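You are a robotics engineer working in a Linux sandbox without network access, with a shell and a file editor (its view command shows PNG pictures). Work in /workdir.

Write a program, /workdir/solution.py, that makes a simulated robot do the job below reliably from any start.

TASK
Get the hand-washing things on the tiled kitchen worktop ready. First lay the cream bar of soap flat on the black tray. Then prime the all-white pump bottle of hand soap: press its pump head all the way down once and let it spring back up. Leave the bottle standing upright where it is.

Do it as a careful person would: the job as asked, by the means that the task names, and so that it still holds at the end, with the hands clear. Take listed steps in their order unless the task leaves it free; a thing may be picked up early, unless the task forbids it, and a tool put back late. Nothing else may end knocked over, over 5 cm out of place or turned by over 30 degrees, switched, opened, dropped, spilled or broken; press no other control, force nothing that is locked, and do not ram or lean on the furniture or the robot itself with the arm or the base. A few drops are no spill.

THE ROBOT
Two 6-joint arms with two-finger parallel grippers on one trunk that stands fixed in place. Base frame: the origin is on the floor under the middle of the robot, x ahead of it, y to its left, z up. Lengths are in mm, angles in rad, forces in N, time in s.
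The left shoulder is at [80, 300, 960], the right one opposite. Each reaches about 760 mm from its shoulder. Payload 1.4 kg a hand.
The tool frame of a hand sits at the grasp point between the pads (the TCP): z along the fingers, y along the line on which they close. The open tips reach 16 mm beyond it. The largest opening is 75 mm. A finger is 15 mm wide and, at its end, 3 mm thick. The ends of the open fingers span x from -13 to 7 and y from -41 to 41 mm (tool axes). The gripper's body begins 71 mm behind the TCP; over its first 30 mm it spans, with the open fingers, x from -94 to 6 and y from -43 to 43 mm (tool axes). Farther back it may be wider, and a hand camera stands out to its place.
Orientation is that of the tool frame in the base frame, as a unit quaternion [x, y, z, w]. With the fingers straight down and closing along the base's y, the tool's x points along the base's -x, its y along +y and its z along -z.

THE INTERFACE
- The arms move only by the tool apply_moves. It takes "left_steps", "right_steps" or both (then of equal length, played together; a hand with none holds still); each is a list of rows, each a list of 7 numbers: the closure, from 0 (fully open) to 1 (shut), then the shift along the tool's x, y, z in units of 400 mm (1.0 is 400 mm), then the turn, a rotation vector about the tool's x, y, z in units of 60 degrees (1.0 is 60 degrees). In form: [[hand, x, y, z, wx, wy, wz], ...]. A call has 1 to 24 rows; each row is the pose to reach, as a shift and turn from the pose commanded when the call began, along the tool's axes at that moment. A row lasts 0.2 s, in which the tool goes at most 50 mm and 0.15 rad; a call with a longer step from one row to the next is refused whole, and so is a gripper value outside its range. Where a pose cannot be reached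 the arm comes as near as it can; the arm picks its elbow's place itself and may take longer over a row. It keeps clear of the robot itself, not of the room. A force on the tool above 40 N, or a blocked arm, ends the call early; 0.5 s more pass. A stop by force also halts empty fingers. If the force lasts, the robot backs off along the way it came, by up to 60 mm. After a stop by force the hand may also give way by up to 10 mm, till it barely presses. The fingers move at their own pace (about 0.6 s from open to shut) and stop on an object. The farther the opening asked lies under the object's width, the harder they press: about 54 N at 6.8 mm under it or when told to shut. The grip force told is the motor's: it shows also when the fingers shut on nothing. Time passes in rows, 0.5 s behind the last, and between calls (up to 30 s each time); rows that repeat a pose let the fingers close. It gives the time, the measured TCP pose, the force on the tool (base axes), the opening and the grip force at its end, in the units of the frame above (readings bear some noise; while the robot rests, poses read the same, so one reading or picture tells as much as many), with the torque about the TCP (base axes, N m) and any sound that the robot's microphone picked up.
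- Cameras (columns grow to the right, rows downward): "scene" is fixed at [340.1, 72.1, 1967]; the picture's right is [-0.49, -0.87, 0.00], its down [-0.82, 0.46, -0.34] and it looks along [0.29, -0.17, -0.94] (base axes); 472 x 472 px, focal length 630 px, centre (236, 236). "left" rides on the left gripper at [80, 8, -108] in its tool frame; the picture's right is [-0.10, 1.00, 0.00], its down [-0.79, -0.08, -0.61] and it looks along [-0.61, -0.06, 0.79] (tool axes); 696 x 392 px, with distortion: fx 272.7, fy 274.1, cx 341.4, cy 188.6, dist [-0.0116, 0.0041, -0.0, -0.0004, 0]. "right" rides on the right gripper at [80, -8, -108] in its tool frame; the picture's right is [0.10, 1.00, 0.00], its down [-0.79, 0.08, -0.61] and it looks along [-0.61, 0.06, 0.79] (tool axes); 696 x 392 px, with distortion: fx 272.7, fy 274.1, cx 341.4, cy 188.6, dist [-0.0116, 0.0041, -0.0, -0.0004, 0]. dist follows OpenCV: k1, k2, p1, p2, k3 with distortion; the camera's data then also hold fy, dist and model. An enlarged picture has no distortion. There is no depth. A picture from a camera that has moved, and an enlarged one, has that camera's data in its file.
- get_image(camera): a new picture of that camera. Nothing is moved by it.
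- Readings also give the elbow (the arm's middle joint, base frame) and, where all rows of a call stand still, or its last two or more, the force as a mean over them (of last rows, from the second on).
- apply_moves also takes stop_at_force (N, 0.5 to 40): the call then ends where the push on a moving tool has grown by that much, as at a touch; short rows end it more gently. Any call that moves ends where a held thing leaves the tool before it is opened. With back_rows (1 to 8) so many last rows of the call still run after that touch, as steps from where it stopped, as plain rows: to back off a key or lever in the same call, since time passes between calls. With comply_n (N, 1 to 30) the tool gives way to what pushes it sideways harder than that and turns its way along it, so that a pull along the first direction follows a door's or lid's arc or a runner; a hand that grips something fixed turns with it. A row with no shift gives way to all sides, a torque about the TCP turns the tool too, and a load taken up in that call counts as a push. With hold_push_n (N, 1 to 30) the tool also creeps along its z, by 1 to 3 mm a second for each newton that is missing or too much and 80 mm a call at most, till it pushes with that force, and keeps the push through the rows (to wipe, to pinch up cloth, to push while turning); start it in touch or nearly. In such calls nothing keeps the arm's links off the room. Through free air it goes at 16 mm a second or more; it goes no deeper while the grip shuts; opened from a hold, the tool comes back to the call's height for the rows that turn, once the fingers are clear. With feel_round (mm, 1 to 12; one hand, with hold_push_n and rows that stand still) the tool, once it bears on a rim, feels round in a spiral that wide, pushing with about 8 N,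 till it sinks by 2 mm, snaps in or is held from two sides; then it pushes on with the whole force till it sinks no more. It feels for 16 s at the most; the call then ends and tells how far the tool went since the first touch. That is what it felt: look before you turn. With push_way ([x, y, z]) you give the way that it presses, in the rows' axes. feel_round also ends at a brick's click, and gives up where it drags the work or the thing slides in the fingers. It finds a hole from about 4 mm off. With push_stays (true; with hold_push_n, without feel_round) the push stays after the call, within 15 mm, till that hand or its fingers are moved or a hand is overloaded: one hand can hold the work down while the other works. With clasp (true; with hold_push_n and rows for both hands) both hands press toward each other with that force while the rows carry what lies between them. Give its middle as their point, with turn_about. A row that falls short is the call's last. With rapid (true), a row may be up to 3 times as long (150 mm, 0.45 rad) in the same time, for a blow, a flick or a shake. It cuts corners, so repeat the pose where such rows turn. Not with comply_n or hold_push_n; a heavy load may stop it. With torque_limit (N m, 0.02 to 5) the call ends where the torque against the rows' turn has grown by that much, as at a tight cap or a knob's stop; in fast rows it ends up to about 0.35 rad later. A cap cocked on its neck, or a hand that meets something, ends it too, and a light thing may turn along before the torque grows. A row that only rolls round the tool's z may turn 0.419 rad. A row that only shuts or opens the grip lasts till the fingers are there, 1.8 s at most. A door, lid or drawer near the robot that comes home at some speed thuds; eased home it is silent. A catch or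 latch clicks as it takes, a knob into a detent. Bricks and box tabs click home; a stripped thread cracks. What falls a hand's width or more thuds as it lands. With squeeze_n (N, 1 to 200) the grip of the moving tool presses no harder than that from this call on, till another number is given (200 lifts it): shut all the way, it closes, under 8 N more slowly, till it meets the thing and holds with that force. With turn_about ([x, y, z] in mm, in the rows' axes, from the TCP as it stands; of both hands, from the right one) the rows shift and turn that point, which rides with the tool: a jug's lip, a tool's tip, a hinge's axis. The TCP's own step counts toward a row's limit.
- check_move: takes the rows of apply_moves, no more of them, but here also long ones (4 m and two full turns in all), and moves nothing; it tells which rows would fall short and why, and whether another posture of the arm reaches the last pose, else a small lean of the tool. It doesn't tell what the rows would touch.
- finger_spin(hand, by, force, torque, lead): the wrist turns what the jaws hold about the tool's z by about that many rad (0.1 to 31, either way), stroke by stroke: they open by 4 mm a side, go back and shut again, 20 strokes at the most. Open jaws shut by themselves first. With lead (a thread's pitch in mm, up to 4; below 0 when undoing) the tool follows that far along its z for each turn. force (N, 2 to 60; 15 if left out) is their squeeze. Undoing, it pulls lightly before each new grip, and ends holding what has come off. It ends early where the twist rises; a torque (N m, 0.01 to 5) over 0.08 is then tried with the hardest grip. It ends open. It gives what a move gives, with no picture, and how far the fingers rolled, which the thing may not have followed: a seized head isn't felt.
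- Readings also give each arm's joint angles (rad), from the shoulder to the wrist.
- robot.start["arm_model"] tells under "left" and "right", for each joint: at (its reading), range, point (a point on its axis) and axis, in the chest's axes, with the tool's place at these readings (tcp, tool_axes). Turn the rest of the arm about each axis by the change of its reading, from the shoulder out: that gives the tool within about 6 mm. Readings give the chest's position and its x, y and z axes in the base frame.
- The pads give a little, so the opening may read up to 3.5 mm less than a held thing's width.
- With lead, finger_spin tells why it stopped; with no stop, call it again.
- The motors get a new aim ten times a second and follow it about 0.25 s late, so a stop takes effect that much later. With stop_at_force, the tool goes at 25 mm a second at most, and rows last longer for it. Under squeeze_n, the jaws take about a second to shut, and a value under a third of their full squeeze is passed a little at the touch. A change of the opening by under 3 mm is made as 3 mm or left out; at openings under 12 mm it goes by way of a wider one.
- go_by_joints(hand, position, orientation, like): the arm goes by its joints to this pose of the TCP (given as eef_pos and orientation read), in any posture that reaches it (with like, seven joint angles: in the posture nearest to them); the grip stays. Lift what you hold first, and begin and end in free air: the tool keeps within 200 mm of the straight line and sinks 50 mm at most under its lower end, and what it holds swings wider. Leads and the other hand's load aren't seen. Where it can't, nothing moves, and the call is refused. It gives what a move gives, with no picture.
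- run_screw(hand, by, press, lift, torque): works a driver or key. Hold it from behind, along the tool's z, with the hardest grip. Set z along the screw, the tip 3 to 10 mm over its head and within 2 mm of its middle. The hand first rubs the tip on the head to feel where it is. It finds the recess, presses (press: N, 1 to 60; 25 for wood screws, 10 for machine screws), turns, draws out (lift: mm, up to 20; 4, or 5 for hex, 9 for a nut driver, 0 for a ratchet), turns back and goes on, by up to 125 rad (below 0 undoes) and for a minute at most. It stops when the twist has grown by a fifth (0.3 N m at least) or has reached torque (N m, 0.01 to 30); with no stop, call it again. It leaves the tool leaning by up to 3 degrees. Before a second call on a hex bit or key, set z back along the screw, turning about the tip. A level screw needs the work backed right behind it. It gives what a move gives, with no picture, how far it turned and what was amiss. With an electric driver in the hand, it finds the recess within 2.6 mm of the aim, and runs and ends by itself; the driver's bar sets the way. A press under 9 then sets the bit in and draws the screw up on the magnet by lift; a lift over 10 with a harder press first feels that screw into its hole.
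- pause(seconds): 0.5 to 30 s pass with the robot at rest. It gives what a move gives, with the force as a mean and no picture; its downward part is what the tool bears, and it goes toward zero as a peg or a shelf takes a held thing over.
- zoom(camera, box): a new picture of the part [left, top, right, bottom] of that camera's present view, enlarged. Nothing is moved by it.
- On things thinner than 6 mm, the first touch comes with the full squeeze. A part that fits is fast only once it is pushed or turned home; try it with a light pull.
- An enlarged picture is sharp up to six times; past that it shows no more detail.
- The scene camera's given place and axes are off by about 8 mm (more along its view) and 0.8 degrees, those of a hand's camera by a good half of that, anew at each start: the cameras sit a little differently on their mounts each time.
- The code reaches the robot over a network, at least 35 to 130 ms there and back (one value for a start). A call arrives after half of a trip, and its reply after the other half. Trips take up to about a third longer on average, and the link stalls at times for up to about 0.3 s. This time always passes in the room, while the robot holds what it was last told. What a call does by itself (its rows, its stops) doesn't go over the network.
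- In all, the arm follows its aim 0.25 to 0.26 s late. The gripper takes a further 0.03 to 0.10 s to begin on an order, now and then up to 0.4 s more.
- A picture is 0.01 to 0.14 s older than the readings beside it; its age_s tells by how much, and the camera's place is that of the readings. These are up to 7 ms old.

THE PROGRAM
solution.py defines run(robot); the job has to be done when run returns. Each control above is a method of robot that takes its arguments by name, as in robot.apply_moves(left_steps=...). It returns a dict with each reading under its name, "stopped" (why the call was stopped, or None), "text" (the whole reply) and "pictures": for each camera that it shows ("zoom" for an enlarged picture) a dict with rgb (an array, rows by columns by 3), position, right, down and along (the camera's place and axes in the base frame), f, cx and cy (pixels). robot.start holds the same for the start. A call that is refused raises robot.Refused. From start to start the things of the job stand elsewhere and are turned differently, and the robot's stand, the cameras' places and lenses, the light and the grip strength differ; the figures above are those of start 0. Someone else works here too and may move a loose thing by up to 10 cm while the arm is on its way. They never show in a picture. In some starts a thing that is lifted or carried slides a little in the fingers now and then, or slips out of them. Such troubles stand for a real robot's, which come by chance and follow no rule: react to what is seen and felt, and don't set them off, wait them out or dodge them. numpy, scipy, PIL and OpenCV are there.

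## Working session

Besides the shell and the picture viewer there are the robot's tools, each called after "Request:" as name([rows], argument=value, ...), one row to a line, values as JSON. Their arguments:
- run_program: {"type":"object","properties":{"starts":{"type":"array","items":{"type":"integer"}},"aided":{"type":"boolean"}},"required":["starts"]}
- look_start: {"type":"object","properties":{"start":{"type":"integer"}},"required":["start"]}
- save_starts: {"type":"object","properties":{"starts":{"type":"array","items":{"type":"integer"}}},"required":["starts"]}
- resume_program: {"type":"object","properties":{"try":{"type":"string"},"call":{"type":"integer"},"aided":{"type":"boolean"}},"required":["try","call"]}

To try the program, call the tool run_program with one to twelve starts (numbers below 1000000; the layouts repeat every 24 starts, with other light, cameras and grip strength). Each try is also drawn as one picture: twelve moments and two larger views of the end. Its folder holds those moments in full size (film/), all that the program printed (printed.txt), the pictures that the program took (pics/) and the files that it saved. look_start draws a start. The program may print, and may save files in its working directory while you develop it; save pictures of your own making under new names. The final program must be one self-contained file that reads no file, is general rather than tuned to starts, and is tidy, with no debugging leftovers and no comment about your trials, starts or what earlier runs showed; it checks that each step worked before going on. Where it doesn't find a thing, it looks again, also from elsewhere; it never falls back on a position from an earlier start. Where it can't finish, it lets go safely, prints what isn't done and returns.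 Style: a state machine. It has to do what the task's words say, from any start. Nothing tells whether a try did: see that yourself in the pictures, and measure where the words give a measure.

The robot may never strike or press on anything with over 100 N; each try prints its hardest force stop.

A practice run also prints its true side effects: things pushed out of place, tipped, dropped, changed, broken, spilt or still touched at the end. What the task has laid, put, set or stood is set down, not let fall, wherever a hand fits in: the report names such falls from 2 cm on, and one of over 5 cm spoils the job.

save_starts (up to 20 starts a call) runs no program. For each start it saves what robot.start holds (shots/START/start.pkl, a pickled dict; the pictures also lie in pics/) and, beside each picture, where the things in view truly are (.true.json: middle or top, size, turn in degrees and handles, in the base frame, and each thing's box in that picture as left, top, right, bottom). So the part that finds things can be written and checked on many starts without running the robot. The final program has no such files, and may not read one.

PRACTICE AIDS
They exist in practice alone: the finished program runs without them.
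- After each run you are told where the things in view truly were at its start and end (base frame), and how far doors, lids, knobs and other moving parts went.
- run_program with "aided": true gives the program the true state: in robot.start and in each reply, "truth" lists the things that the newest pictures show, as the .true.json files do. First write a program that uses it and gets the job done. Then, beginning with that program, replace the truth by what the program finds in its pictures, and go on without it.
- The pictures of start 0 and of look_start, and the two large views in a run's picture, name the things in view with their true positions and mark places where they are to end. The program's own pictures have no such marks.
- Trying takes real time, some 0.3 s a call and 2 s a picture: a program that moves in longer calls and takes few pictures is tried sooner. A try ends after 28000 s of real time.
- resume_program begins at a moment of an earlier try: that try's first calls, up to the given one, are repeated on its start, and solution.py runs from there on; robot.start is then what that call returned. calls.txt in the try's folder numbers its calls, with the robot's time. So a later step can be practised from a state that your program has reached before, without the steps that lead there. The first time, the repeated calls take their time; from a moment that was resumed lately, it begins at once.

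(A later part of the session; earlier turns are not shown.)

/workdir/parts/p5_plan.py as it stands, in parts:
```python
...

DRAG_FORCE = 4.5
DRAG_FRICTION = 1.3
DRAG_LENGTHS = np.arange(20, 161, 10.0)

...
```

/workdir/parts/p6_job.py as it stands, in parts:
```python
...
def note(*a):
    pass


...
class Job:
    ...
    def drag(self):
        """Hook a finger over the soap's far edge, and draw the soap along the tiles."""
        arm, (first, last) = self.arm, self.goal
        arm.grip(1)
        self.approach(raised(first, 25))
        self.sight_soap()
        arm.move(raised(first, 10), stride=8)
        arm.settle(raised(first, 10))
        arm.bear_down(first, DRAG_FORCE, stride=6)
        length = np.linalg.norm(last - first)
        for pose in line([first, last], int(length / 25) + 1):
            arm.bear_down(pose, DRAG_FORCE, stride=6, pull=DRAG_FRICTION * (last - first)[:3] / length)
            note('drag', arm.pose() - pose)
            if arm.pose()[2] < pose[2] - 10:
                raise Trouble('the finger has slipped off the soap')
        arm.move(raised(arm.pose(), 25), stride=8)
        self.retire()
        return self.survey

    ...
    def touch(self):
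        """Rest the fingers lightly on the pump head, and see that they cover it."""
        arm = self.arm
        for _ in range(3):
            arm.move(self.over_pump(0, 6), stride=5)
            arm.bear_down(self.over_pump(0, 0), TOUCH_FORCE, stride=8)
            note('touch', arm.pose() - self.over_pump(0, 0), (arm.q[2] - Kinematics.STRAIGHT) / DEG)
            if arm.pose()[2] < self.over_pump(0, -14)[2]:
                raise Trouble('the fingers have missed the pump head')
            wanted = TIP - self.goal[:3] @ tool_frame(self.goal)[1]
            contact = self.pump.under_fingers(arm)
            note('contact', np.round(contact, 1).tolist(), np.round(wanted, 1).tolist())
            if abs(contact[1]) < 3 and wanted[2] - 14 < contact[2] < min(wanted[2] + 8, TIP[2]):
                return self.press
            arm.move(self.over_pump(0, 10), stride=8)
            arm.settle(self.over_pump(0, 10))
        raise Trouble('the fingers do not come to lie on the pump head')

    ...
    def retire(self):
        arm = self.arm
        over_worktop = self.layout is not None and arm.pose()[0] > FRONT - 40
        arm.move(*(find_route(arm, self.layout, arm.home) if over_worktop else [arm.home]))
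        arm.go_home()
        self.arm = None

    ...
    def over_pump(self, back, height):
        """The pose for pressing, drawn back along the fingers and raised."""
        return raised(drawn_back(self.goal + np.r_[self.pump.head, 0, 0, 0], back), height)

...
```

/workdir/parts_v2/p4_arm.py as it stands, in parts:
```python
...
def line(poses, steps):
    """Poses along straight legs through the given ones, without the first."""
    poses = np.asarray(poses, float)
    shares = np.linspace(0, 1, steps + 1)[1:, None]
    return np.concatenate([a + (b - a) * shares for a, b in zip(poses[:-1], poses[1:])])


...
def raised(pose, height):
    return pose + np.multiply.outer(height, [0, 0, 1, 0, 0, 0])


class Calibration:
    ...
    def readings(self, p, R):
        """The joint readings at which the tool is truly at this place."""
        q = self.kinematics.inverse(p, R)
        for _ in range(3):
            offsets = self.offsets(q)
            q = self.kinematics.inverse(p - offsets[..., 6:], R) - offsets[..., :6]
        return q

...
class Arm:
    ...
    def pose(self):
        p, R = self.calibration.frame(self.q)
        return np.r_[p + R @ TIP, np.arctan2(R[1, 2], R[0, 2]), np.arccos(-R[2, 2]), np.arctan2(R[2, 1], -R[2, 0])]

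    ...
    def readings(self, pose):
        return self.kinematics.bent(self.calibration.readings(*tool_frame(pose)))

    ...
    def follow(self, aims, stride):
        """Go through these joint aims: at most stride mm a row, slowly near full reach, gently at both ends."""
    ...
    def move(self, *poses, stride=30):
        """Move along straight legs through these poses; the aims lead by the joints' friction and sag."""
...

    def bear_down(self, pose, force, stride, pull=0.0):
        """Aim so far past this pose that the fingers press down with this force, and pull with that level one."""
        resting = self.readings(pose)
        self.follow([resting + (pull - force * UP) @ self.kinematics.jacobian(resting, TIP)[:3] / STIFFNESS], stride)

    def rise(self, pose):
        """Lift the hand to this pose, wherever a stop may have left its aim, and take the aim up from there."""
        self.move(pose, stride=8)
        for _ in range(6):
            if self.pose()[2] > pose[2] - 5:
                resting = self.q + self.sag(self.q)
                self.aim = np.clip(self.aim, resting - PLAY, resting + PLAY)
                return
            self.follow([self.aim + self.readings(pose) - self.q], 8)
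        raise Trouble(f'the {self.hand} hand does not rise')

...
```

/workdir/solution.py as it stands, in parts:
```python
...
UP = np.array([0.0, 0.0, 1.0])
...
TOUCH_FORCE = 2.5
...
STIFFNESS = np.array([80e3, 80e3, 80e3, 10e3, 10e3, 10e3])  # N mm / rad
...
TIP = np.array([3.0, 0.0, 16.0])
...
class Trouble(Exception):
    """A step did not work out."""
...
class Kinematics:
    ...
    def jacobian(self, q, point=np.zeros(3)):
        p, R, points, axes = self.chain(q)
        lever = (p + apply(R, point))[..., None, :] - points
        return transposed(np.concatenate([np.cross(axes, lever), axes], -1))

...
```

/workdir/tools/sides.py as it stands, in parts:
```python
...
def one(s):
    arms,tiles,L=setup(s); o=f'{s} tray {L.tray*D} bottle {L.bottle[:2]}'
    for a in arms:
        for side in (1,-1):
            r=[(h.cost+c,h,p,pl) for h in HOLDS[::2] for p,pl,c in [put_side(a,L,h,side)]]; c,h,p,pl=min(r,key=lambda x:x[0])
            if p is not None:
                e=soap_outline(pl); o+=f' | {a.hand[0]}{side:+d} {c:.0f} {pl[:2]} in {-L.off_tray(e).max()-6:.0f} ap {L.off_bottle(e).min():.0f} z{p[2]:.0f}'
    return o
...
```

Request:
run_program(starts=[14400,14401,14402,14403,14404,14405,14406,14407,14408,14409,14410,14411])

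```text
start 14400: the program ran to its end; ended at 191 s after 153 calls; force stops 0; side effects: none; picture: runs/095_start14400/film.png
truly, at the start (base frame, mm): bar of soap middle [654.0, 75.0, 892.0], turned -56.0 degrees; tea tray top [729.0, -204.0, 885.0], turned 86.0 degrees; hand soap pump middle [732.0, -162.0, 1050.0], slid to -0.0 (shut 0.0, open 13.0); left burner knob middle [507.0, -430.0, 780.0], turned to -0.0 degrees (shut 0.0, open 150.0); rear burner knob middle [507.0, -430.0, 700.0], turned to 0.0 degrees (shut 0.0, open 150.0); lacquer tray middle [729.0, -204.0, 889.0], turned 86.0 degrees; hand soap bottle middle [732.0, -154.0, 957.0], turned -3.0 degrees; chopstick drawer middle [702.0, -61.0, 767.0], slid to 0.0 (shut 0.0, open 400.0); right sink cupboard door middle [523.0, 448.0, 505.0], turned to 0.0 degrees (shut 0.0, open 100.0); fish grill drawer middle [602.0, -655.0, 704.0], slid to 0.0 (shut 0.0, open 320.0)
truly, at the end (base frame, mm): bar of soap middle [692.0, -300.0, 897.0], turned -2.0 degrees; tea tray top [729.0, -204.0, 885.0], turned 86.0 degrees; hand soap pump middle [732.0, -162.0, 1050.0], slid to -0.0 (shut 0.0, open 13.0); left burner knob middle [507.0, -430.0, 780.0], turned to -0.0 degrees (shut 0.0, open 150.0); rear burner knob middle [507.0, -430.0, 700.0], turned to 0.0 degrees (shut 0.0, open 150.0); lacquer tray middle [729.0, -204.0, 889.0], turned 86.0 degrees; hand soap bottle middle [733.0, -154.0, 957.0], turned -3.0 degrees
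truly, parts that move: hand soap pump slides from 0 (shut) to 13 (open) mm: -0 at the start, -0 to 1.4 on the way, -0 at the end; left burner knob turns from 0 (shut) to 150 (open) degrees: -0 at the start, -0 to -0 on the way, -0 at the end; rear burner knob turns from 0 (shut) to 150 (open) degrees: 0 at the start, 0 to 0 on the way, 0 at the end; chopstick drawer slides from 0 (shut) to 400 (open) mm: 0 at the start, 0 to 0 on the way, 0 at the end; right sink cupboard door turns from 0 (shut) to 100 (open) degrees: 0 at the start, 0 to 0 on the way, 0 at the end; fish grill drawer slides from 0 (shut) to 320 (open) mm: 0 at the start, 0 to 0 on the way, 0 at the end

start 14401: the program ran to its end; ended at 124 s after 111 calls; force stops 0; side effects: none; picture: runs/095_start14401/film.png
truly, at the start (base frame, mm): bar of soap middle [548.0, 132.0, 893.0], turned -11.0 degrees; tea tray top [726.0, -115.0, 885.0], turned -106.0 degrees; hand soap pump middle [715.0, -155.0, 1050.0], slid to -0.0 (shut 0.0, open 13.0); left burner knob middle [507.0, -430.0, 780.0], turned to 0.0 degrees (shut 0.0, open 150.0); rear burner knob middle [507.0, -430.0, 700.0], turned to -0.0 degrees (shut 0.0, open 150.0); hand soap bottle middle [712.0, -163.0, 957.0], turned 164.0 degrees; lacquer tray middle [726.0, -115.0, 889.0], turned -106.0 degrees; chopstick drawer middle [702.0, -61.0, 767.0], slid to 0.0 (shut 0.0, open 400.0); right sink cupboard door middle [523.0, 448.0, 505.0], turned to 0.0 degrees (shut 0.0, open 100.0); fish grill drawer middle [602.0, -655.0, 704.0], slid to 0.0 (shut 0.0, open 320.0)
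truly, at the end (base frame, mm): bar of soap middle [716.0, -42.0, 897.0], turned 21.0 degrees; tea tray top [726.0, -115.0, 885.0], turned -106.0 degrees; hand soap pump middle [715.0, -155.0, 1050.0], slid to -0.0 (shut 0.0, open 13.0); left burner knob middle [507.0, -430.0, 780.0], turned to 0.0 degrees (shut 0.0, open 150.0); rear burner knob middle [507.0, -430.0, 700.0], turned to -0.0 degrees (shut 0.0, open 150.0); hand soap bottle middle [712.0, -163.0, 957.0], turned 164.0 degrees; lacquer tray middle [726.0, -115.0, 889.0], turned -106.0 degrees
truly, parts that move: hand soap pump slides from 0 (shut) to 13 (open) mm: -0 at the start, -0 to 0.8 on the way, -0 at the end; left burner knob turns from 0 (shut) to 150 (open) degrees: 0 at the start, 0 to 0 on the way, 0 at the end; rear burner knob turns from 0 (shut) to 150 (open) degrees: -0 at the start, -0 to -0 on the way, -0 at the end; chopstick drawer slides from 0 (shut) to 400 (open) mm: 0 at the start, 0 to 0 on the way, 0 at the end; right sink cupboard door turns from 0 (shut) to 100 (open) degrees: 0 at the start, 0 to 0 on the way, 0 at the end; fish grill drawer slides from 0 (shut) to 320 (open) mm: 0 at the start, 0 to 0 on the way, 0 at the end

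start 14402: the program ran to its end; ended at 185 s after 143 calls; force stops 0; side effects: none; picture: runs/095_start14402/film.png
truly, at the start (base frame, mm): bar of soap middle [627.0, 86.0, 892.0], turned -134.0 degrees; tea tray top [636.0, -260.0, 886.0], turned -77.0 degrees; hand soap pump middle [646.0, -301.0, 1051.0], slid to -0.0 (shut 0.0, open 13.0); left burner knob middle [507.0, -430.0, 780.0], turned to 0.0 degrees (shut 0.0, open 150.0); lacquer tray middle [636.0, -260.0, 890.0], turned -77.0 degrees; rear burner knob middle [507.0, -430.0, 700.0], turned to 0.0 degrees (shut 0.0, open 150.0); hand soap bottle middle [647.0, -309.0, 957.0], turned -167.0 degrees; chopstick drawer middle [702.0, -61.0, 767.0], slid to 0.0 (shut 0.0, open 400.0); right sink cupboard door middle [523.0, 448.0, 505.0], turned to 0.0 degrees (shut 0.0, open 100.0); fish grill drawer middle [602.0, -655.0, 704.0], slid to 0.0 (shut 0.0, open 320.0)
truly, at the end (base frame, mm): bar of soap middle [654.0, -156.0, 897.0], turned -164.0 degrees; tea tray top [636.0, -260.0, 886.0], turned -77.0 degrees; hand soap pump middle [646.0, -301.0, 1051.0], slid to -0.0 (shut 0.0, open 13.0); left burner knob middle [507.0, -430.0, 780.0], turned to 0.0 degrees (shut 0.0, open 150.0); hand soap bottle middle [648.0, -309.0, 957.0], turned -167.0 degrees; lacquer tray middle [636.0, -260.0, 890.0], turned -77.0 degrees; rear burner knob middle [507.0, -430.0, 700.0], turned to 0.0 degrees (shut 0.0, open 150.0)
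truly, parts that move: hand soap pump slides from 0 (shut) to 13 (open) mm: -0 at the start, -0 to 1.8 on the way, -0 at the end; left burner knob turns from 0 (shut) to 150 (open) degrees: 0 at the start, 0 to 0 on the way, 0 at the end; rear burner knob turns from 0 (shut) to 150 (open) degrees: 0 at the start, 0 to 0 on the way, 0 at the end; chopstick drawer slides from 0 (shut) to 400 (open) mm: 0 at the start, 0 to 0 on the way, 0 at the end; right sink cupboard door turns from 0 (shut) to 100 (open) degrees: 0 at the start, 0 to 0 on the way, 0 at the end; fish grill drawer slides from 0 (shut) to 320 (open) mm: 0 at the start, 0 to 0 on the way, 0 at the end; right burner knob turns from 0 (shut) to 150 (open) degrees: -0 at the start, -0 to -0 on the way, -0 at the end
drag: the right arm stopped in row 9 (right hand): the arm was blocked (hand on something outside); the commanded pose is now the measured one

start 14403: the program ran to its end; ended at 240 s after 202 calls; force stops 0; side effects: none; picture: runs/095_start14403/film.png
truly, at the start (base frame, mm): bar of soap middle [633.0, 73.0, 892.0], turned 159.0 degrees; tea tray top [655.0, -214.0, 885.0], turned -99.0 degrees; hand soap pump middle [648.0, -255.0, 1050.0], slid to -0.0 (shut 0.0, open 13.0); left burner knob middle [507.0, -430.0, 780.0], turned to -0.0 degrees (shut 0.0, open 150.0); rear burner knob middle [507.0, -430.0, 700.0], turned to 0.0 degrees (shut 0.0, open 150.0); hand soap bottle middle [647.0, -263.0, 957.0], turned 171.0 degrees; lacquer tray middle [655.0, -214.0, 889.0], turned -99.0 degrees; chopstick drawer middle [702.0, -61.0, 767.0], slid to 0.0 (shut 0.0, open 400.0); right sink cupboard door middle [523.0, 448.0, 505.0], turned to 0.0 degrees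 (shut 0.0, open 100.0); fish grill drawer middle [602.0, -655.0, 704.0], slid to 0.0 (shut 0.0, open 320.0)
truly, at the end (base frame, mm): bar of soap middle [646.0, -114.0, 897.0], turned 177.0 degrees; tea tray top [655.0, -214.0, 885.0], turned -99.0 degrees; hand soap pump middle [648.0, -255.0, 1050.0], slid to -0.0 (shut 0.0, open 13.0); left burner knob middle [507.0, -430.0, 780.0], turned to -0.0 degrees (shut 0.0, open 150.0); hand soap bottle middle [647.0, -263.0, 957.0], turned 171.0 degrees; lacquer tray middle [655.0, -214.0, 889.0], turned -99.0 degrees; rear burner knob middle [507.0, -430.0, 700.0], turned to 0.0 degrees (shut 0.0, open 150.0)
truly, parts that move: hand soap pump slides from 0 (shut) to 13 (open) mm: -0 at the start, -0 to 1.2 on the way, -0 at the end; left burner knob turns from 0 (shut) to 150 (open) degrees: -0 at the start, -0 to -0 on the way, -0 at the end; rear burner knob turns from 0 (shut) to 150 (open) degrees: 0 at the start, 0 to 0 on the way, 0 at the end; chopstick drawer slides from 0 (shut) to 400 (open) mm: 0 at the start, 0 to 0 on the way, 0 at the end; right sink cupboard door turns from 0 (shut) to 100 (open) degrees: 0 at the start, 0 to 0 on the way, 0 at the end; fish grill drawer slides from 0 (shut) to 320 (open) mm: 0 at the start, 0 to 0 on the way, 0 at the end
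carry: the left arm stopped in row 10 (left hand): the held thing left the tool; the commanded pose is now the measured one
carry: the soap has slid in the fingers
carry: the right arm stopped in row 15 (right hand): the held thing left the tool; the commanded pose is now the measured one

start 14404: the program ran to its end; ended at 142 s after 122 calls; force stops 0; side effects: none; picture: runs/095_start14404/film.png
truly, at the start (base frame, mm): bar of soap middle [648.0, 49.0, 892.0], turned 23.0 degrees; tea tray top [637.0, -198.0, 886.0], turned -61.0 degrees; hand soap pump middle [658.0, -234.0, 1051.0], slid to -0.0 (shut 0.0, open 13.0); left burner knob middle [507.0, -430.0, 780.0], turned to -0.0 degrees (shut 0.0, open 150.0); rear burner knob middle [507.0, -430.0, 700.0], turned to -0.0 degrees (shut 0.0, open 150.0); lacquer tray middle [637.0, -198.0, 890.0], turned -61.0 degrees; hand soap bottle middle [662.0, -242.0, 957.0], turned -150.0 degrees; chopstick drawer middle [702.0, -61.0, 767.0], slid to 0.0 (shut 0.0, open 400.0); right sink cupboard door middle [523.0, 448.0, 505.0], turned to 0.0 degrees (shut 0.0, open 100.0); fish grill drawer middle [602.0, -655.0, 704.0], slid to 0.0 (shut 0.0, open 320.0)
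truly, at the end (base frame, mm): bar of soap middle [561.0, -147.0, 898.0], turned -44.0 degrees; tea tray top [637.0, -198.0, 886.0], turned -60.0 degrees; hand soap pump middle [658.0, -234.0, 1051.0], slid to -0.0 (shut 0.0, open 13.0); left burner knob middle [507.0, -430.0, 780.0], turned to -0.0 degrees (shut 0.0, open 150.0); hand soap bottle middle [662.0, -242.0, 957.0], turned -150.0 degrees; lacquer tray middle [637.0, -198.0, 890.0], turned -60.0 degrees; rear burner knob middle [507.0, -430.0, 700.0], turned to -0.0 degrees (shut 0.0, open 150.0)
truly, parts that move: hand soap pump slides from 0 (shut) to 13 (open) mm: -0 at the start, -0 to 1.2 on the way, -0 at the end; left burner knob turns from 0 (shut) to 150 (open) degrees: -0 at the start, -0 to -0 on the way, -0 at the end; rear burner knob turns from 0 (shut) to 150 (open) degrees: -0 at the start, -0 to -0 on the way, -0 at the end; chopstick drawer slides from 0 (shut) to 400 (open) mm: 0 at the start, 0 to 0 on the way, 0 at the end; right sink cupboard door turns from 0 (shut) to 100 (open) degrees: 0 at the start, 0 to 0 on the way, 0 at the end; fish grill drawer slides from 0 (shut) to 320 (open) mm: 0 at the start, 0 to 0 on the way, 0 at the end

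start 14405: the program ran to its end; ended at 122 s after 110 calls; force stops 0; side effects: none; picture: runs/095_start14405/film.png
truly, at the start (base frame, mm): bar of soap middle [551.0, 111.0, 893.0], turned 147.0 degrees; tea tray top [652.0, -134.0, 886.0], turned 30.0 degrees; hand soap pump middle [689.0, -113.0, 1051.0], slid to -0.0 (shut 0.0, open 13.0); left burner knob middle [507.0, -430.0, 780.0], turned to 0.0 degrees (shut 0.0, open 150.0); rear burner knob middle [507.0, -430.0, 700.0], turned to 0.0 degrees (shut 0.0, open 150.0); lacquer tray middle [652.0, -134.0, 890.0], turned 30.0 degrees; hand soap bottle middle [695.0, -109.0, 957.0], turned -60.0 degrees; chopstick drawer middle [702.0, -61.0, 767.0], slid to 0.0 (shut 0.0, open 400.0); right sink cupboard door middle [523.0, 448.0, 505.0], turned to 0.0 degrees (shut 0.0, open 100.0); fish grill drawer middle [602.0, -655.0, 704.0], slid to 0.0 (shut 0.0, open 320.0)
truly, at the end (base frame, mm): bar of soap middle [551.0, -156.0, 898.0], turned 128.0 degrees; tea tray top [652.0, -134.0, 886.0], turned 30.0 degrees; hand soap pump middle [689.0, -113.0, 1051.0], slid to -0.0 (shut 0.0, open 13.0); left burner knob middle [507.0, -430.0, 780.0], turned to 0.0 degrees (shut 0.0, open 150.0); rear burner knob middle [507.0, -430.0, 700.0], turned to 0.0 degrees (shut 0.0, open 150.0); lacquer tray middle [652.0, -134.0, 890.0], turned 30.0 degrees; hand soap bottle middle [696.0, -109.0, 957.0], turned -60.0 degrees
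truly, parts that move: hand soap pump slides from 0 (shut) to 13 (open) mm: -0 at the start, -0 to 2.1 on the way, -0 at the end; left burner knob turns from 0 (shut) to 150 (open) degrees: 0 at the start, 0 to 0 on the way, 0 at the end; rear burner knob turns from 0 (shut) to 150 (open) degrees: 0 at the start, 0 to 0 on the way, 0 at the end; chopstick drawer slides from 0 (shut) to 400 (open) mm: 0 at the start, 0 to 0 on the way, 0 at the end; right sink cupboard door turns from 0 (shut) to 100 (open) degrees: 0 at the start, 0 to 0 on the way, 0 at the end; fish grill drawer slides from 0 (shut) to 320 (open) mm: 0 at the start, 0 to 0 on the way, 0 at the end

start 14406: the program ran to its end; ended at 283 s after 228 calls; force stops 0; side effects: none; picture: runs/095_start14406/film.png
truly, at the start (base frame, mm): bar of soap middle [663.0, 4.0, 892.0], turned -63.0 degrees; tea tray top [630.0, -183.0, 886.0], turned 175.0 degrees; hand soap pump middle [589.0, -179.0, 1051.0], slid to -0.0 (shut 0.0, open 13.0); left burner knob middle [507.0, -430.0, 780.0], turned to 0.0 degrees (shut 0.0, open 150.0); hand soap bottle middle [580.0, -178.0, 958.0], turned 85.0 degrees; rear burner knob middle [507.0, -430.0, 700.0], turned to -0.0 degrees (shut 0.0, open 150.0); lacquer tray middle [630.0, -183.0, 890.0], turned 175.0 degrees; chopstick drawer middle [702.0, -61.0, 767.0], slid to 0.0 (shut 0.0, open 400.0); right sink cupboard door middle [523.0, 448.0, 505.0], turned to 0.0 degrees (shut 0.0, open 100.0); fish grill drawer middle [602.0, -655.0, 704.0], slid to 0.0 (shut 0.0, open 320.0)
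truly, at the end (base frame, mm): bar of soap middle [539.0, -118.0, 898.0], turned -11.0 degrees; tea tray top [630.0, -183.0, 886.0], turned 175.0 degrees; hand soap pump middle [589.0, -179.0, 1051.0], slid to -0.0 (shut 0.0, open 13.0); left burner knob middle [507.0, -430.0, 780.0], turned to 0.0 degrees (shut 0.0, open 150.0); hand soap bottle middle [580.0, -178.0, 958.0], turned 84.0 degrees; lacquer tray middle [630.0, -183.0, 890.0], turned 175.0 degrees; rear burner knob middle [507.0, -430.0, 700.0], turned to -0.0 degrees (shut 0.0, open 150.0)
truly, parts that move: hand soap pump slides from 0 (shut) to 13 (open) mm: -0 at the start, -0 to 2.1 on the way, -0 at the end; left burner knob turns from 0 (shut) to 150 (open) degrees: 0 at the start, 0 to 0 on the way, 0 at the end; rear burner knob turns from 0 (shut) to 150 (open) degrees: -0 at the start, -0 to -0 on the way, -0 at the end; chopstick drawer slides from 0 (shut) to 400 (open) mm: 0 at the start, 0 to 0 on the way, 0 at the end; right sink cupboard door turns from 0 (shut) to 100 (open) degrees: 0 at the start, 0 to 0 on the way, 0 at the end; fish grill drawer slides from 0 (shut) to 320 (open) mm: 0 at the start, 0 to 0 on the way, 0 at the end
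carry: the left arm stopped in row 9 (left hand): the held thing left the tool; the commanded pose is now the measured one
carry: the left arm stopped in row 9 (left hand): the held thing left the tool; the commanded pose is now the measured one
pick: the soap has been moved
carry: the soap has slid in the fingers

start 14407: the program ran to its end; ended at 153 s after 137 calls; force stops 0; side effects: none; picture: runs/095_start14407/film.png
truly, at the start (base frame, mm): bar of soap middle [662.0, 118.0, 892.0], turned -5.0 degrees; tea tray top [701.0, -107.0, 885.0], turned -91.0 degrees; hand soap pump middle [700.0, -149.0, 1050.0], slid to -0.0 (shut 0.0, open 13.0); left burner knob middle [507.0, -430.0, 780.0], turned to -0.0 degrees (shut 0.0, open 150.0); rear burner knob middle [507.0, -430.0, 700.0], turned to -0.0 degrees (shut 0.0, open 150.0); hand soap bottle middle [700.0, -157.0, 957.0], turned 179.0 degrees; lacquer tray middle [701.0, -107.0, 889.0], turned -91.0 degrees; chopstick drawer middle [702.0, -61.0, 767.0], slid to 0.0 (shut 0.0, open 400.0); right sink cupboard door middle [523.0, 448.0, 505.0], turned to 0.0 degrees (shut 0.0, open 100.0); fish grill drawer middle [602.0, -655.0, 704.0], slid to 0.0 (shut 0.0, open 320.0)
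truly, at the end (base frame, mm): bar of soap middle [671.0, -46.0, 897.0], turned 20.0 degrees; tea tray top [701.0, -107.0, 885.0], turned -91.0 degrees; hand soap pump middle [700.0, -149.0, 1050.0], slid to -0.0 (shut 0.0, open 13.0); left burner knob middle [507.0, -430.0, 780.0], turned to -0.0 degrees (shut 0.0, open 150.0); rear burner knob middle [507.0, -430.0, 700.0], turned to -0.0 degrees (shut 0.0, open 150.0); hand soap bottle middle [700.0, -157.0, 957.0], turned 179.0 degrees; lacquer tray middle [701.0, -107.0, 889.0], turned -91.0 degrees
truly, parts that move: hand soap pump slides from 0 (shut) to 13 (open) mm: -0 at the start, -0 to 1.2 on the way, -0 at the end; left burner knob turns from 0 (shut) to 150 (open) degrees: -0 at the start, -0 to -0 on the way, -0 at the end; rear burner knob turns from 0 (shut) to 150 (open) degrees: -0 at the start, -0 to -0 on the way, -0 at the end; chopstick drawer slides from 0 (shut) to 400 (open) mm: 0 at the start, 0 to 0 on the way, 0 at the end; right sink cupboard door turns from 0 (shut) to 100 (open) degrees: 0 at the start, 0 to 0 on the way, 0 at the end; fish grill drawer slides from 0 (shut) to 320 (open) mm: 0 at the start, 0 to 0 on the way, 0 at the end

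start 14408: the program ran to its end; ended at 351 s after 270 calls; force stops 0; side effects: none; picture: runs/095_start14408/film.png
truly, at the start (base frame, mm): bar of soap middle [769.0, 171.0, 892.0], turned -94.0 degrees; tea tray top [623.0, -199.0, 886.0], turned -55.0 degrees; hand soap pump middle [648.0, -233.0, 1051.0], slid to -0.0 (shut 0.0, open 13.0); left burner knob middle [507.0, -430.0, 780.0], turned to 0.0 degrees (shut 0.0, open 150.0); lacquer tray middle [623.0, -199.0, 890.0], turned -55.0 degrees; rear burner knob middle [507.0, -430.0, 700.0], turned to -0.0 degrees (shut 0.0, open 150.0); hand soap bottle middle [652.0, -240.0, 957.0], turned -145.0 degrees; chopstick drawer middle [702.0, -61.0, 767.0], slid to 0.0 (shut 0.0, open 400.0); right sink cupboard door middle [523.0, 448.0, 505.0], turned to 0.0 degrees (shut 0.0, open 100.0); fish grill drawer middle [602.0, -655.0, 704.0], slid to 0.0 (shut 0.0, open 320.0)
truly, at the end (base frame, mm): bar of soap middle [603.0, -100.0, 898.0], turned -130.0 degrees; tea tray top [623.0, -199.0, 886.0], turned -55.0 degrees; hand soap pump middle [648.0, -233.0, 1051.0], slid to -0.0 (shut 0.0, open 13.0); left burner knob middle [507.0, -430.0, 780.0], turned to 0.0 degrees (shut 0.0, open 150.0); hand soap bottle middle [652.0, -240.0, 958.0], turned -145.0 degrees; lacquer tray middle [623.0, -199.0, 890.0], turned -55.0 degrees; rear burner knob middle [507.0, -430.0, 700.0], turned to -0.0 degrees (shut 0.0, open 150.0)
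truly, parts that move: hand soap pump slides from 0 (shut) to 13 (open) mm: -0 at the start, -0 to 2 on the way, -0 at the end; left burner knob turns from 0 (shut) to 150 (open) degrees: 0 at the start, 0 to 0 on the way, 0 at the end; rear burner knob turns from 0 (shut) to 150 (open) degrees: -0 at the start, -0 to -0 on the way, -0 at the end; chopstick drawer slides from 0 (shut) to 400 (open) mm: 0 at the start, 0 to 0 on the way, 0 at the end; right sink cupboard door turns from 0 (shut) to 100 (open) degrees: 0 at the start, 0 to 0 on the way, 0 at the end; fish grill drawer slides from 0 (shut) to 320 (open) mm: 0 at the start, 0 to 0 on the way, 0 at the end
drag: the finger has slipped off the soap
carry: the right arm stopped in row 8 (right hand): the held thing left the tool; the commanded pose is now the measured one

start 14409: the program ran to its end; ended at 106 s after 116 calls; force stops 0; side effects: none; picture: runs/095_start14409/film.png
truly, at the start (base frame, mm): bar of soap middle [769.0, -13.0, 892.0], turned -118.0 degrees; hand soap pump middle [645.0, -206.0, 1050.0], slid to -0.0 (shut 0.0, open 13.0); left burner knob middle [507.0, -430.0, 780.0], turned to 0.0 degrees (shut 0.0, open 150.0); rear burner knob middle [507.0, -430.0, 700.0], turned to 0.0 degrees (shut 0.0, open 150.0); lacquer tray middle [644.0, -248.0, 889.0], turned 88.0 degrees; hand soap bottle middle [645.0, -198.0, 957.0], turned -1.0 degrees; chopstick drawer middle [702.0, -61.0, 767.0], slid to 0.0 (shut 0.0, open 400.0); right sink cupboard door middle [523.0, 448.0, 505.0], turned to 0.0 degrees (shut 0.0, open 100.0); fish grill drawer middle [602.0, -655.0, 704.0], slid to 0.0 (shut 0.0, open 320.0)
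truly, at the end (base frame, mm): bar of soap middle [842.0, -75.0, 892.0], turned -112.0 degrees; tea tray top [644.0, -248.0, 885.0], turned 88.0 degrees; hand soap pump middle [645.0, -206.0, 1050.0], slid to -0.0 (shut 0.0, open 13.0); left burner knob middle [507.0, -430.0, 780.0], turned to 0.0 degrees (shut 0.0, open 150.0); lacquer tray middle [644.0, -248.0, 889.0], turned 88.0 degrees; hand soap bottle middle [645.0, -198.0, 957.0], turned -1.0 degrees; rear burner knob middle [507.0, -430.0, 700.0], turned to 0.0 degrees (shut 0.0, open 150.0)
truly, parts that move: hand soap pump slides from 0 (shut) to 13 (open) mm: -0 at the start, -0 to -0 on the way, -0 at the end; left burner knob turns from 0 (shut) to 150 (open) degrees: 0 at the start, 0 to 0 on the way, 0 at the end; rear burner knob turns from 0 (shut) to 150 (open) degrees: 0 at the start, 0 to 0 on the way, 0 at the end; chopstick drawer slides from 0 (shut) to 400 (open) mm: 0 at the start, 0 to 0 on the way, 0 at the end; right sink cupboard door turns from 0 (shut) to 100 (open) degrees: 0 at the start, 0 to 0 on the way, 0 at the end; fish grill drawer slides from 0 (shut) to 320 (open) mm: 0 at the start, 0 to 0 on the way, 0 at the end
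drag: the soap has been moved
choose: the soap is out of reach
choose: the soap is out of reach
choose: the soap is out of reach
choose: the soap is out of reach
choose: the soap is out of reach
Not done: the soap is not known to lie flat on the tray.
Not done: the pump is not known to be primed.

start 14410: the program ran to its end; ended at 173 s after 157 calls; force stops 0; side effects: none; picture: runs/095_start14410/film.png
truly, at the start (base frame, mm): bar of soap middle [688.0, 63.0, 892.0], turned 122.0 degrees; hand soap pump middle [657.0, -245.0, 1050.0], slid to -0.0 (shut 0.0, open 13.0); left burner knob middle [507.0, -430.0, 780.0], turned to -0.0 degrees (shut 0.0, open 150.0); rear burner knob middle [507.0, -430.0, 700.0], turned to -0.0 degrees (shut 0.0, open 150.0); hand soap bottle middle [654.0, -237.0, 957.0], turned 21.0 degrees; lacquer tray middle [672.0, -284.0, 889.0], turned 111.0 degrees; chopstick drawer middle [702.0, -61.0, 767.0], slid to 0.0 (shut 0.0, open 400.0); right sink cupboard door middle [523.0, 448.0, 505.0], turned to 0.0 degrees (shut 0.0, open 100.0); fish grill drawer middle [602.0, -655.0, 704.0], slid to 0.0 (shut 0.0, open 320.0)
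truly, at the end (base frame, mm): bar of soap middle [666.0, -351.0, 897.0], turned -155.0 degrees; tea tray top [672.0, -284.0, 885.0], turned 111.0 degrees; hand soap pump middle [658.0, -245.0, 1050.0], slid to -0.0 (shut 0.0, open 13.0); left burner knob middle [507.0, -430.0, 780.0], turned to -0.0 degrees (shut 0.0, open 150.0); hand soap bottle middle [655.0, -237.0, 957.0], turned 20.0 degrees; lacquer tray middle [672.0, -284.0, 889.0], turned 111.0 degrees; rear burner knob middle [507.0, -430.0, 700.0], turned to -0.0 degrees (shut 0.0, open 150.0)
truly, parts that move: hand soap pump slides from 0 (shut) to 13 (open) mm: -0 at the start, -0 to 1.5 on the way, -0 at the end; left burner knob turns from 0 (shut) to 150 (open) degrees: -0 at the start, -0 to -0 on the way, -0 at the end; rear burner knob turns from 0 (shut) to 150 (open) degrees: -0 at the start, -0 to -0 on the way, -0 at the end; chopstick drawer slides from 0 (shut) to 400 (open) mm: 0 at the start, 0 to 0 on the way, 0 at the end; right sink cupboard door turns from 0 (shut) to 100 (open) degrees: 0 at the start, 0 to 0 on the way, 0 at the end; fish grill drawer slides from 0 (shut) to 320 (open) mm: 0 at the start, 0 to 0 on the way, 0 at the end

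start 14411: the program ran to its end; ended at 210 s after 173 calls; force stops 0; side effects: none; picture: runs/095_start14411/film.png
truly, at the start (base frame, mm): bar of soap middle [679.0, 39.0, 892.0], turned 127.0 degrees; tea tray top [636.0, -213.0, 886.0], turned -6.0 degrees; hand soap pump middle [678.0, -218.0, 1051.0], slid to -0.0 (shut 0.0, open 13.0); left burner knob middle [507.0, -430.0, 780.0], turned to -0.0 degrees (shut 0.0, open 150.0); rear burner knob middle [507.0, -430.0, 700.0], turned to -0.0 degrees (shut 0.0, open 150.0); lacquer tray middle [636.0, -213.0, 890.0], turned -6.0 degrees; hand soap bottle middle [686.0, -219.0, 957.0], turned -96.0 degrees; chopstick drawer middle [702.0, -61.0, 767.0], slid to 0.0 (shut 0.0, open 400.0); right sink cupboard door middle [523.0, 448.0, 505.0], turned to 0.0 degrees (shut 0.0, open 100.0); fish grill drawer middle [602.0, -655.0, 704.0], slid to 0.0 (shut 0.0, open 320.0)
truly, at the end (base frame, mm): bar of soap middle [574.0, -153.0, 898.0], turned 173.0 degrees; tea tray top [636.0, -213.0, 886.0], turned -6.0 degrees; hand soap pump middle [678.0, -218.0, 1051.0], slid to -0.0 (shut 0.0, open 13.0); left burner knob middle [507.0, -430.0, 780.0], turned to -0.0 degrees (shut 0.0, open 150.0); lacquer tray middle [636.0, -213.0, 890.0], turned -6.0 degrees; rear burner knob middle [507.0, -430.0, 700.0], turned to -0.0 degrees (shut 0.0, open 150.0); hand soap bottle middle [686.0, -219.0, 957.0], turned -96.0 degrees
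truly, parts that move: hand soap pump slides from 0 (shut) to 13 (open) mm: -0 at the start, -0 to 0.9 on the way, -0 at the end; left burner knob turns from 0 (shut) to 150 (open) degrees: -0 at the start, -0 to -0 on the way, -0 at the end; rear burner knob turns from 0 (shut) to 150 (open) degrees: -0 at the start, -0 to -0 on the way, -0 at the end; chopstick drawer slides from 0 (shut) to 400 (open) mm: 0 at the start, 0 to 0 on the way, 0 at the end; right sink cupboard door turns from 0 (shut) to 100 (open) degrees: 0 at the start, 0 to 0 on the way, 0 at the end; fish grill drawer slides from 0 (shut) to 320 (open) mm: 0 at the start, 0 to 0 on the way, 0 at the end
drag: the left arm stopped in row 8 (left hand): the arm was blocked (hand on something outside); the commanded pose is now the measured one
```

```bash
cd /workdir && rm -rf parts_v4 && cp -r parts parts_v4 && python3 - <<'EOF'
p='/workdir/parts/p4_arm.py'; s=open(p).read()
old=s[s.index("    def bear_down"):s.index("    def rise")]
new='''    def pressing(self, pose, force, pull=0.0):
        """The aim so far past this pose that the fingers press down with this force, and pull with that level one."""
        resting = self.readings(pose)
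        return resting + (pull - force * UP) @ self.kinematics.jacobian(resting, TIP)[:3] / STIFFNESS

'''
open(p,'w').write(s.replace(old,new))
p='/workdir/parts/p6_job.py'; s=open(p).read()
old=s[s.index("        arm.bear_down(first, DRAG_FORCE"):s.index("        arm.move(raised(arm.pose(), 25), stride=8)\n        self.retire()")]
new='''        arm.follow([arm.pressing(first, DRAG_FORCE)], 6)
        length = np.linalg.norm(last - first)
        stops, pull = line([first, last], int(length / 25) + 1), DRAG_FRICTION * (last - first)[:3] / length
        for start, end in zip([first, *stops], stops):
            stretch = (start, DRAG_FORCE), (end, DRAG_FORCE), (end, RESTING_FORCE)
            arm.follow([arm.pressing(pose, force, pull) for pose, force in stretch], 6)
            note('drag', arm.pose() - end)
            if arm.pose()[2] < end[2] - 10:
                raise Trouble('the finger has slipped off the soap')
'''
s=s.replace(old,new)
old="arm.bear_down(self.over_pump(0, 0), TOUCH_FORCE, stride=8)"
assert old in s
s=s.replace(old,"arm.follow([arm.pressing(self.over_pump(0, 0), TOUCH_FORCE)], 8)")
open(p,'w').write(s)
p='/workdir/parts/p5_plan.py'; s=open(p).read()
s=s.replace("DRAG_FORCE = 4.5\n","DRAG_FORCE = 4.5\nRESTING_FORCE = 3.2  # an arm that ends a move far off its aim counts as blocked\n")
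open(p,'w').write(s)
EOF
grep -n "bear_down" parts/*.py; sh build.sh && cp tools/sol_dev.py solution.py
```

```text
(no output)
```

Request:
run_program(starts=[12002,14402,14411,14408,12009], aided=true)

```text
start 12002: the program ran to its end; ended at 190 s after 148 calls; force stops 0; side effects: none; picture: runs/096_start12002/film.png
truly, at the start (base frame, mm): bar of soap middle [627.0, 86.0, 892.0], turned -134.0 degrees; tea tray top [636.0, -260.0, 886.0], turned -77.0 degrees; hand soap pump middle [646.0, -301.0, 1051.0], slid to -0.0 (shut 0.0, open 13.0); left burner knob middle [507.0, -430.0, 780.0], turned to -0.0 degrees (shut 0.0, open 150.0); lacquer tray middle [636.0, -260.0, 890.0], turned -77.0 degrees; rear burner knob middle [507.0, -430.0, 700.0], turned to -0.0 degrees (shut 0.0, open 150.0); hand soap bottle middle [647.0, -309.0, 957.0], turned -167.0 degrees; chopstick drawer middle [702.0, -61.0, 767.0], slid to 0.0 (shut 0.0, open 400.0); right sink cupboard door middle [523.0, 448.0, 505.0], turned to 0.0 degrees (shut 0.0, open 100.0); fish grill drawer middle [602.0, -655.0, 704.0], slid to 0.0 (shut 0.0, open 320.0)
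truly, at the end (base frame, mm): bar of soap middle [648.0, -155.0, 897.0], turned -167.0 degrees; tea tray top [636.0, -260.0, 886.0], turned -77.0 degrees; hand soap pump middle [646.0, -301.0, 1051.0], slid to -0.0 (shut 0.0, open 13.0); left burner knob middle [507.0, -430.0, 780.0], turned to -0.0 degrees (shut 0.0, open 150.0); hand soap bottle middle [648.0, -309.0, 957.0], turned -167.0 degrees; lacquer tray middle [636.0, -260.0, 890.0], turned -77.0 degrees; rear burner knob middle [507.0, -430.0, 700.0], turned to -0.0 degrees (shut 0.0, open 150.0)
truly, parts that move: hand soap pump slides from 0 (shut) to 13 (open) mm: -0 at the start, -0 to 1.7 on the way, -0 at the end; left burner knob turns from 0 (shut) to 150 (open) degrees: -0 at the start, -0 to -0 on the way, -0 at the end; rear burner knob turns from 0 (shut) to 150 (open) degrees: -0 at the start, -0 to -0 on the way, -0 at the end; chopstick drawer slides from 0 (shut) to 400 (open) mm: 0 at the start, 0 to 0 on the way, 0 at the end; right sink cupboard door turns from 0 (shut) to 100 (open) degrees: 0 at the start, 0 to 0 on the way, 0 at the end; fish grill drawer slides from 0 (shut) to 320 (open) mm: 0 at the start, 0 to 0 on the way, 0 at the end; right burner knob turns from 0 (shut) to 150 (open) degrees: -0 at the start, -0 to -0 on the way, -0 at the end; fish grill knob turns from 0 (shut) to 150 (open) degrees: -0 at the start, -0 to -0 on the way, -0 at the end
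carry: the soap has slid in the fingers

start 14402: the program ran to its end; ended at 348 s after 249 calls; force stops 0; side effects: none; picture: runs/096_start14402/film.png
truly, at the start (base frame, mm): bar of soap middle [627.0, 86.0, 892.0], turned -134.0 degrees; tea tray top [636.0, -260.0, 886.0], turned -77.0 degrees; hand soap pump middle [646.0, -301.0, 1051.0], slid to -0.0 (shut 0.0, open 13.0); left burner knob middle [507.0, -430.0, 780.0], turned to 0.0 degrees (shut 0.0, open 150.0); lacquer tray middle [636.0, -260.0, 890.0], turned -77.0 degrees; rear burner knob middle [507.0, -430.0, 700.0], turned to 0.0 degrees (shut 0.0, open 150.0); hand soap bottle middle [647.0, -309.0, 957.0], turned -167.0 degrees; chopstick drawer middle [702.0, -61.0, 767.0], slid to 0.0 (shut 0.0, open 400.0); right sink cupboard door middle [523.0, 448.0, 505.0], turned to 0.0 degrees (shut 0.0, open 100.0); fish grill drawer middle [602.0, -655.0, 704.0], slid to 0.0 (shut 0.0, open 320.0)
truly, at the end (base frame, mm): bar of soap middle [629.0, -161.0, 898.0], turned -164.0 degrees; tea tray top [636.0, -260.0, 886.0], turned -77.0 degrees; hand soap pump middle [646.0, -301.0, 1051.0], slid to -0.0 (shut 0.0, open 13.0); left burner knob middle [507.0, -430.0, 780.0], turned to 0.0 degrees (shut 0.0, open 150.0); hand soap bottle middle [648.0, -309.0, 957.0], turned -167.0 degrees; lacquer tray middle [636.0, -260.0, 890.0], turned -77.0 degrees; rear burner knob middle [507.0, -430.0, 700.0], turned to 0.0 degrees (shut 0.0, open 150.0)
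truly, parts that move: hand soap pump slides from 0 (shut) to 13 (open) mm: -0 at the start, -0 to 1.5 on the way, -0 at the end; left burner knob turns from 0 (shut) to 150 (open) degrees: 0 at the start, 0 to 0 on the way, 0 at the end; rear burner knob turns from 0 (shut) to 150 (open) degrees: 0 at the start, 0 to 0 on the way, 0 at the end; chopstick drawer slides from 0 (shut) to 400 (open) mm: 0 at the start, 0 to 0 on the way, 0 at the end; right sink cupboard door turns from 0 (shut) to 100 (open) degrees: 0 at the start, 0 to 0 on the way, 0 at the end; fish grill drawer slides from 0 (shut) to 320 (open) mm: 0 at the start, 0 to 0 on the way, 0 at the end; right burner knob turns from 0 (shut) to 150 (open) degrees: -0 at the start, -0 to -0 on the way, -0 at the end
carry: the right arm stopped in row 15 (right hand): the held thing left the tool; the commanded pose is now the measured one
pick: the soap has been moved
drag: the left arm stopped in row 13 (left hand): the arm was blocked (hand on something outside); the commanded pose is now the measured one

start 14411: the program ran to its end; ended at 224 s after 178 calls; force stops 0; side effects: none; picture: runs/096_start14411/film.png
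truly, at the start (base frame, mm): bar of soap middle [679.0, 39.0, 892.0], turned 127.0 degrees; tea tray top [636.0, -213.0, 886.0], turned -6.0 degrees; hand soap pump middle [678.0, -218.0, 1051.0], slid to -0.0 (shut 0.0, open 13.0); left burner knob middle [507.0, -430.0, 780.0], turned to -0.0 degrees (shut 0.0, open 150.0); rear burner knob middle [507.0, -430.0, 700.0], turned to -0.0 degrees (shut 0.0, open 150.0); lacquer tray middle [636.0, -213.0, 890.0], turned -6.0 degrees; hand soap bottle middle [686.0, -219.0, 957.0], turned -96.0 degrees; chopstick drawer middle [702.0, -61.0, 767.0], slid to 0.0 (shut 0.0, open 400.0); right sink cupboard door middle [523.0, 448.0, 505.0], turned to 0.0 degrees (shut 0.0, open 100.0); fish grill drawer middle [602.0, -655.0, 704.0], slid to 0.0 (shut 0.0, open 320.0)
truly, at the end (base frame, mm): bar of soap middle [580.0, -152.0, 898.0], turned 173.0 degrees; tea tray top [636.0, -213.0, 886.0], turned -6.0 degrees; hand soap pump middle [678.0, -218.0, 1051.0], slid to -0.0 (shut 0.0, open 13.0); left burner knob middle [507.0, -430.0, 780.0], turned to -0.0 degrees (shut 0.0, open 150.0); lacquer tray middle [636.0, -213.0, 890.0], turned -6.0 degrees; rear burner knob middle [507.0, -430.0, 700.0], turned to -0.0 degrees (shut 0.0, open 150.0); hand soap bottle middle [686.0, -218.0, 957.0], turned -96.0 degrees
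truly, parts that move: hand soap pump slides from 0 (shut) to 13 (open) mm: -0 at the start, -0 to 1.4 on the way, -0 at the end; left burner knob turns from 0 (shut) to 150 (open) degrees: -0 at the start, -0 to -0 on the way, -0 at the end; rear burner knob turns from 0 (shut) to 150 (open) degrees: -0 at the start, -0 to -0 on the way, -0 at the end; chopstick drawer slides from 0 (shut) to 400 (open) mm: 0 at the start, 0 to 0 on the way, 0 at the end; right sink cupboard door turns from 0 (shut) to 100 (open) degrees: 0 at the start, 0 to 0 on the way, 0 at the end; fish grill drawer slides from 0 (shut) to 320 (open) mm: 0 at the start, 0 to 0 on the way, 0 at the end

start 14408: the program ran to its end; ended at 220 s after 164 calls; force stops 0; side effects: none; picture: runs/096_start14408/film.png
truly, at the start (base frame, mm): bar of soap middle [769.0, 171.0, 892.0], turned -94.0 degrees; tea tray top [623.0, -199.0, 886.0], turned -55.0 degrees; hand soap pump middle [648.0, -233.0, 1051.0], slid to -0.0 (shut 0.0, open 13.0); left burner knob middle [507.0, -430.0, 780.0], turned to 0.0 degrees (shut 0.0, open 150.0); lacquer tray middle [623.0, -199.0, 890.0], turned -55.0 degrees; rear burner knob middle [507.0, -430.0, 700.0], turned to -0.0 degrees (shut 0.0, open 150.0); hand soap bottle middle [652.0, -240.0, 957.0], turned -145.0 degrees; chopstick drawer middle [702.0, -61.0, 767.0], slid to 0.0 (shut 0.0, open 400.0); right sink cupboard door middle [523.0, 448.0, 505.0], turned to 0.0 degrees (shut 0.0, open 100.0); fish grill drawer middle [602.0, -655.0, 704.0], slid to 0.0 (shut 0.0, open 320.0)
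truly, at the end (base frame, mm): bar of soap middle [538.0, -160.0, 898.0], turned -44.0 degrees; tea tray top [623.0, -199.0, 886.0], turned -55.0 degrees; hand soap pump middle [648.0, -233.0, 1051.0], slid to -0.0 (shut 0.0, open 13.0); left burner knob middle [507.0, -430.0, 780.0], turned to 0.0 degrees (shut 0.0, open 150.0); hand soap bottle middle [652.0, -240.0, 958.0], turned -145.0 degrees; lacquer tray middle [623.0, -199.0, 890.0], turned -55.0 degrees; rear burner knob middle [507.0, -430.0, 700.0], turned to -0.0 degrees (shut 0.0, open 150.0)
truly, parts that move: hand soap pump slides from 0 (shut) to 13 (open) mm: -0 at the start, -0 to 1.6 on the way, -0 at the end; left burner knob turns from 0 (shut) to 150 (open) degrees: 0 at the start, 0 to 0 on the way, 0 at the end; rear burner knob turns from 0 (shut) to 150 (open) degrees: -0 at the start, -0 to -0 on the way, -0 at the end; chopstick drawer slides from 0 (shut) to 400 (open) mm: 0 at the start, 0 to 0 on the way, 0 at the end; right sink cupboard door turns from 0 (shut) to 100 (open) degrees: 0 at the start, 0 to 0 on the way, 0 at the end; fish grill drawer slides from 0 (shut) to 320 (open) mm: 0 at the start, 0 to 0 on the way, 0 at the end
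drag: the finger has slipped off the soap

start 12009: the program ran to its end; ended at 249 s after 190 calls; force stops 0; side effects: none; picture: runs/096_start12009/film.png
truly, at the start (base frame, mm): bar of soap middle [769.0, -13.0, 892.0], turned -118.0 degrees; tea tray top [644.0, -248.0, 885.0], turned 88.0 degrees; hand soap pump middle [645.0, -206.0, 1050.0], slid to -0.0 (shut 0.0, open 13.0); left burner knob middle [507.0, -430.0, 780.0], turned to 0.0 degrees (shut 0.0, open 150.0); rear burner knob middle [507.0, -430.0, 700.0], turned to 0.0 degrees (shut 0.0, open 150.0); lacquer tray middle [644.0, -248.0, 889.0], turned 88.0 degrees; hand soap bottle middle [645.0, -198.0, 957.0], turned -1.0 degrees; chopstick drawer middle [702.0, -61.0, 767.0], slid to 0.0 (shut 0.0, open 400.0); right sink cupboard door middle [523.0, 448.0, 505.0], turned to 0.0 degrees (shut 0.0, open 100.0); fish grill drawer middle [602.0, -655.0, 704.0], slid to 0.0 (shut 0.0, open 320.0)
truly, at the end (base frame, mm): bar of soap middle [609.0, -299.0, 897.0], turned -150.0 degrees; tea tray top [644.0, -248.0, 885.0], turned 89.0 degrees; hand soap pump middle [645.0, -206.0, 1050.0], slid to -0.0 (shut 0.0, open 13.0); left burner knob middle [507.0, -430.0, 780.0], turned to 0.0 degrees (shut 0.0, open 150.0); lacquer tray middle [644.0, -248.0, 889.0], turned 89.0 degrees; hand soap bottle middle [645.0, -198.0, 957.0], turned -2.0 degrees; rear burner knob middle [507.0, -430.0, 700.0], turned to 0.0 degrees (shut 0.0, open 150.0)
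truly, parts that move: hand soap pump slides from 0 (shut) to 13 (open) mm: -0 at the start, -0 to 1.4 on the way, -0 at the end; left burner knob turns from 0 (shut) to 150 (open) degrees: 0 at the start, 0 to 0 on the way, 0 at the end; rear burner knob turns from 0 (shut) to 150 (open) degrees: 0 at the start, 0 to 0 on the way, 0 at the end; chopstick drawer slides from 0 (shut) to 400 (open) mm: 0 at the start, 0 to 0 on the way, 0 at the end; right sink cupboard door turns from 0 (shut) to 100 (open) degrees: 0 at the start, 0 to 0 on the way, 0 at the end; fish grill drawer slides from 0 (shut) to 320 (open) mm: 0 at the start, 0 to 0 on the way, 0 at the end
drag: the finger has slipped off the soap
```

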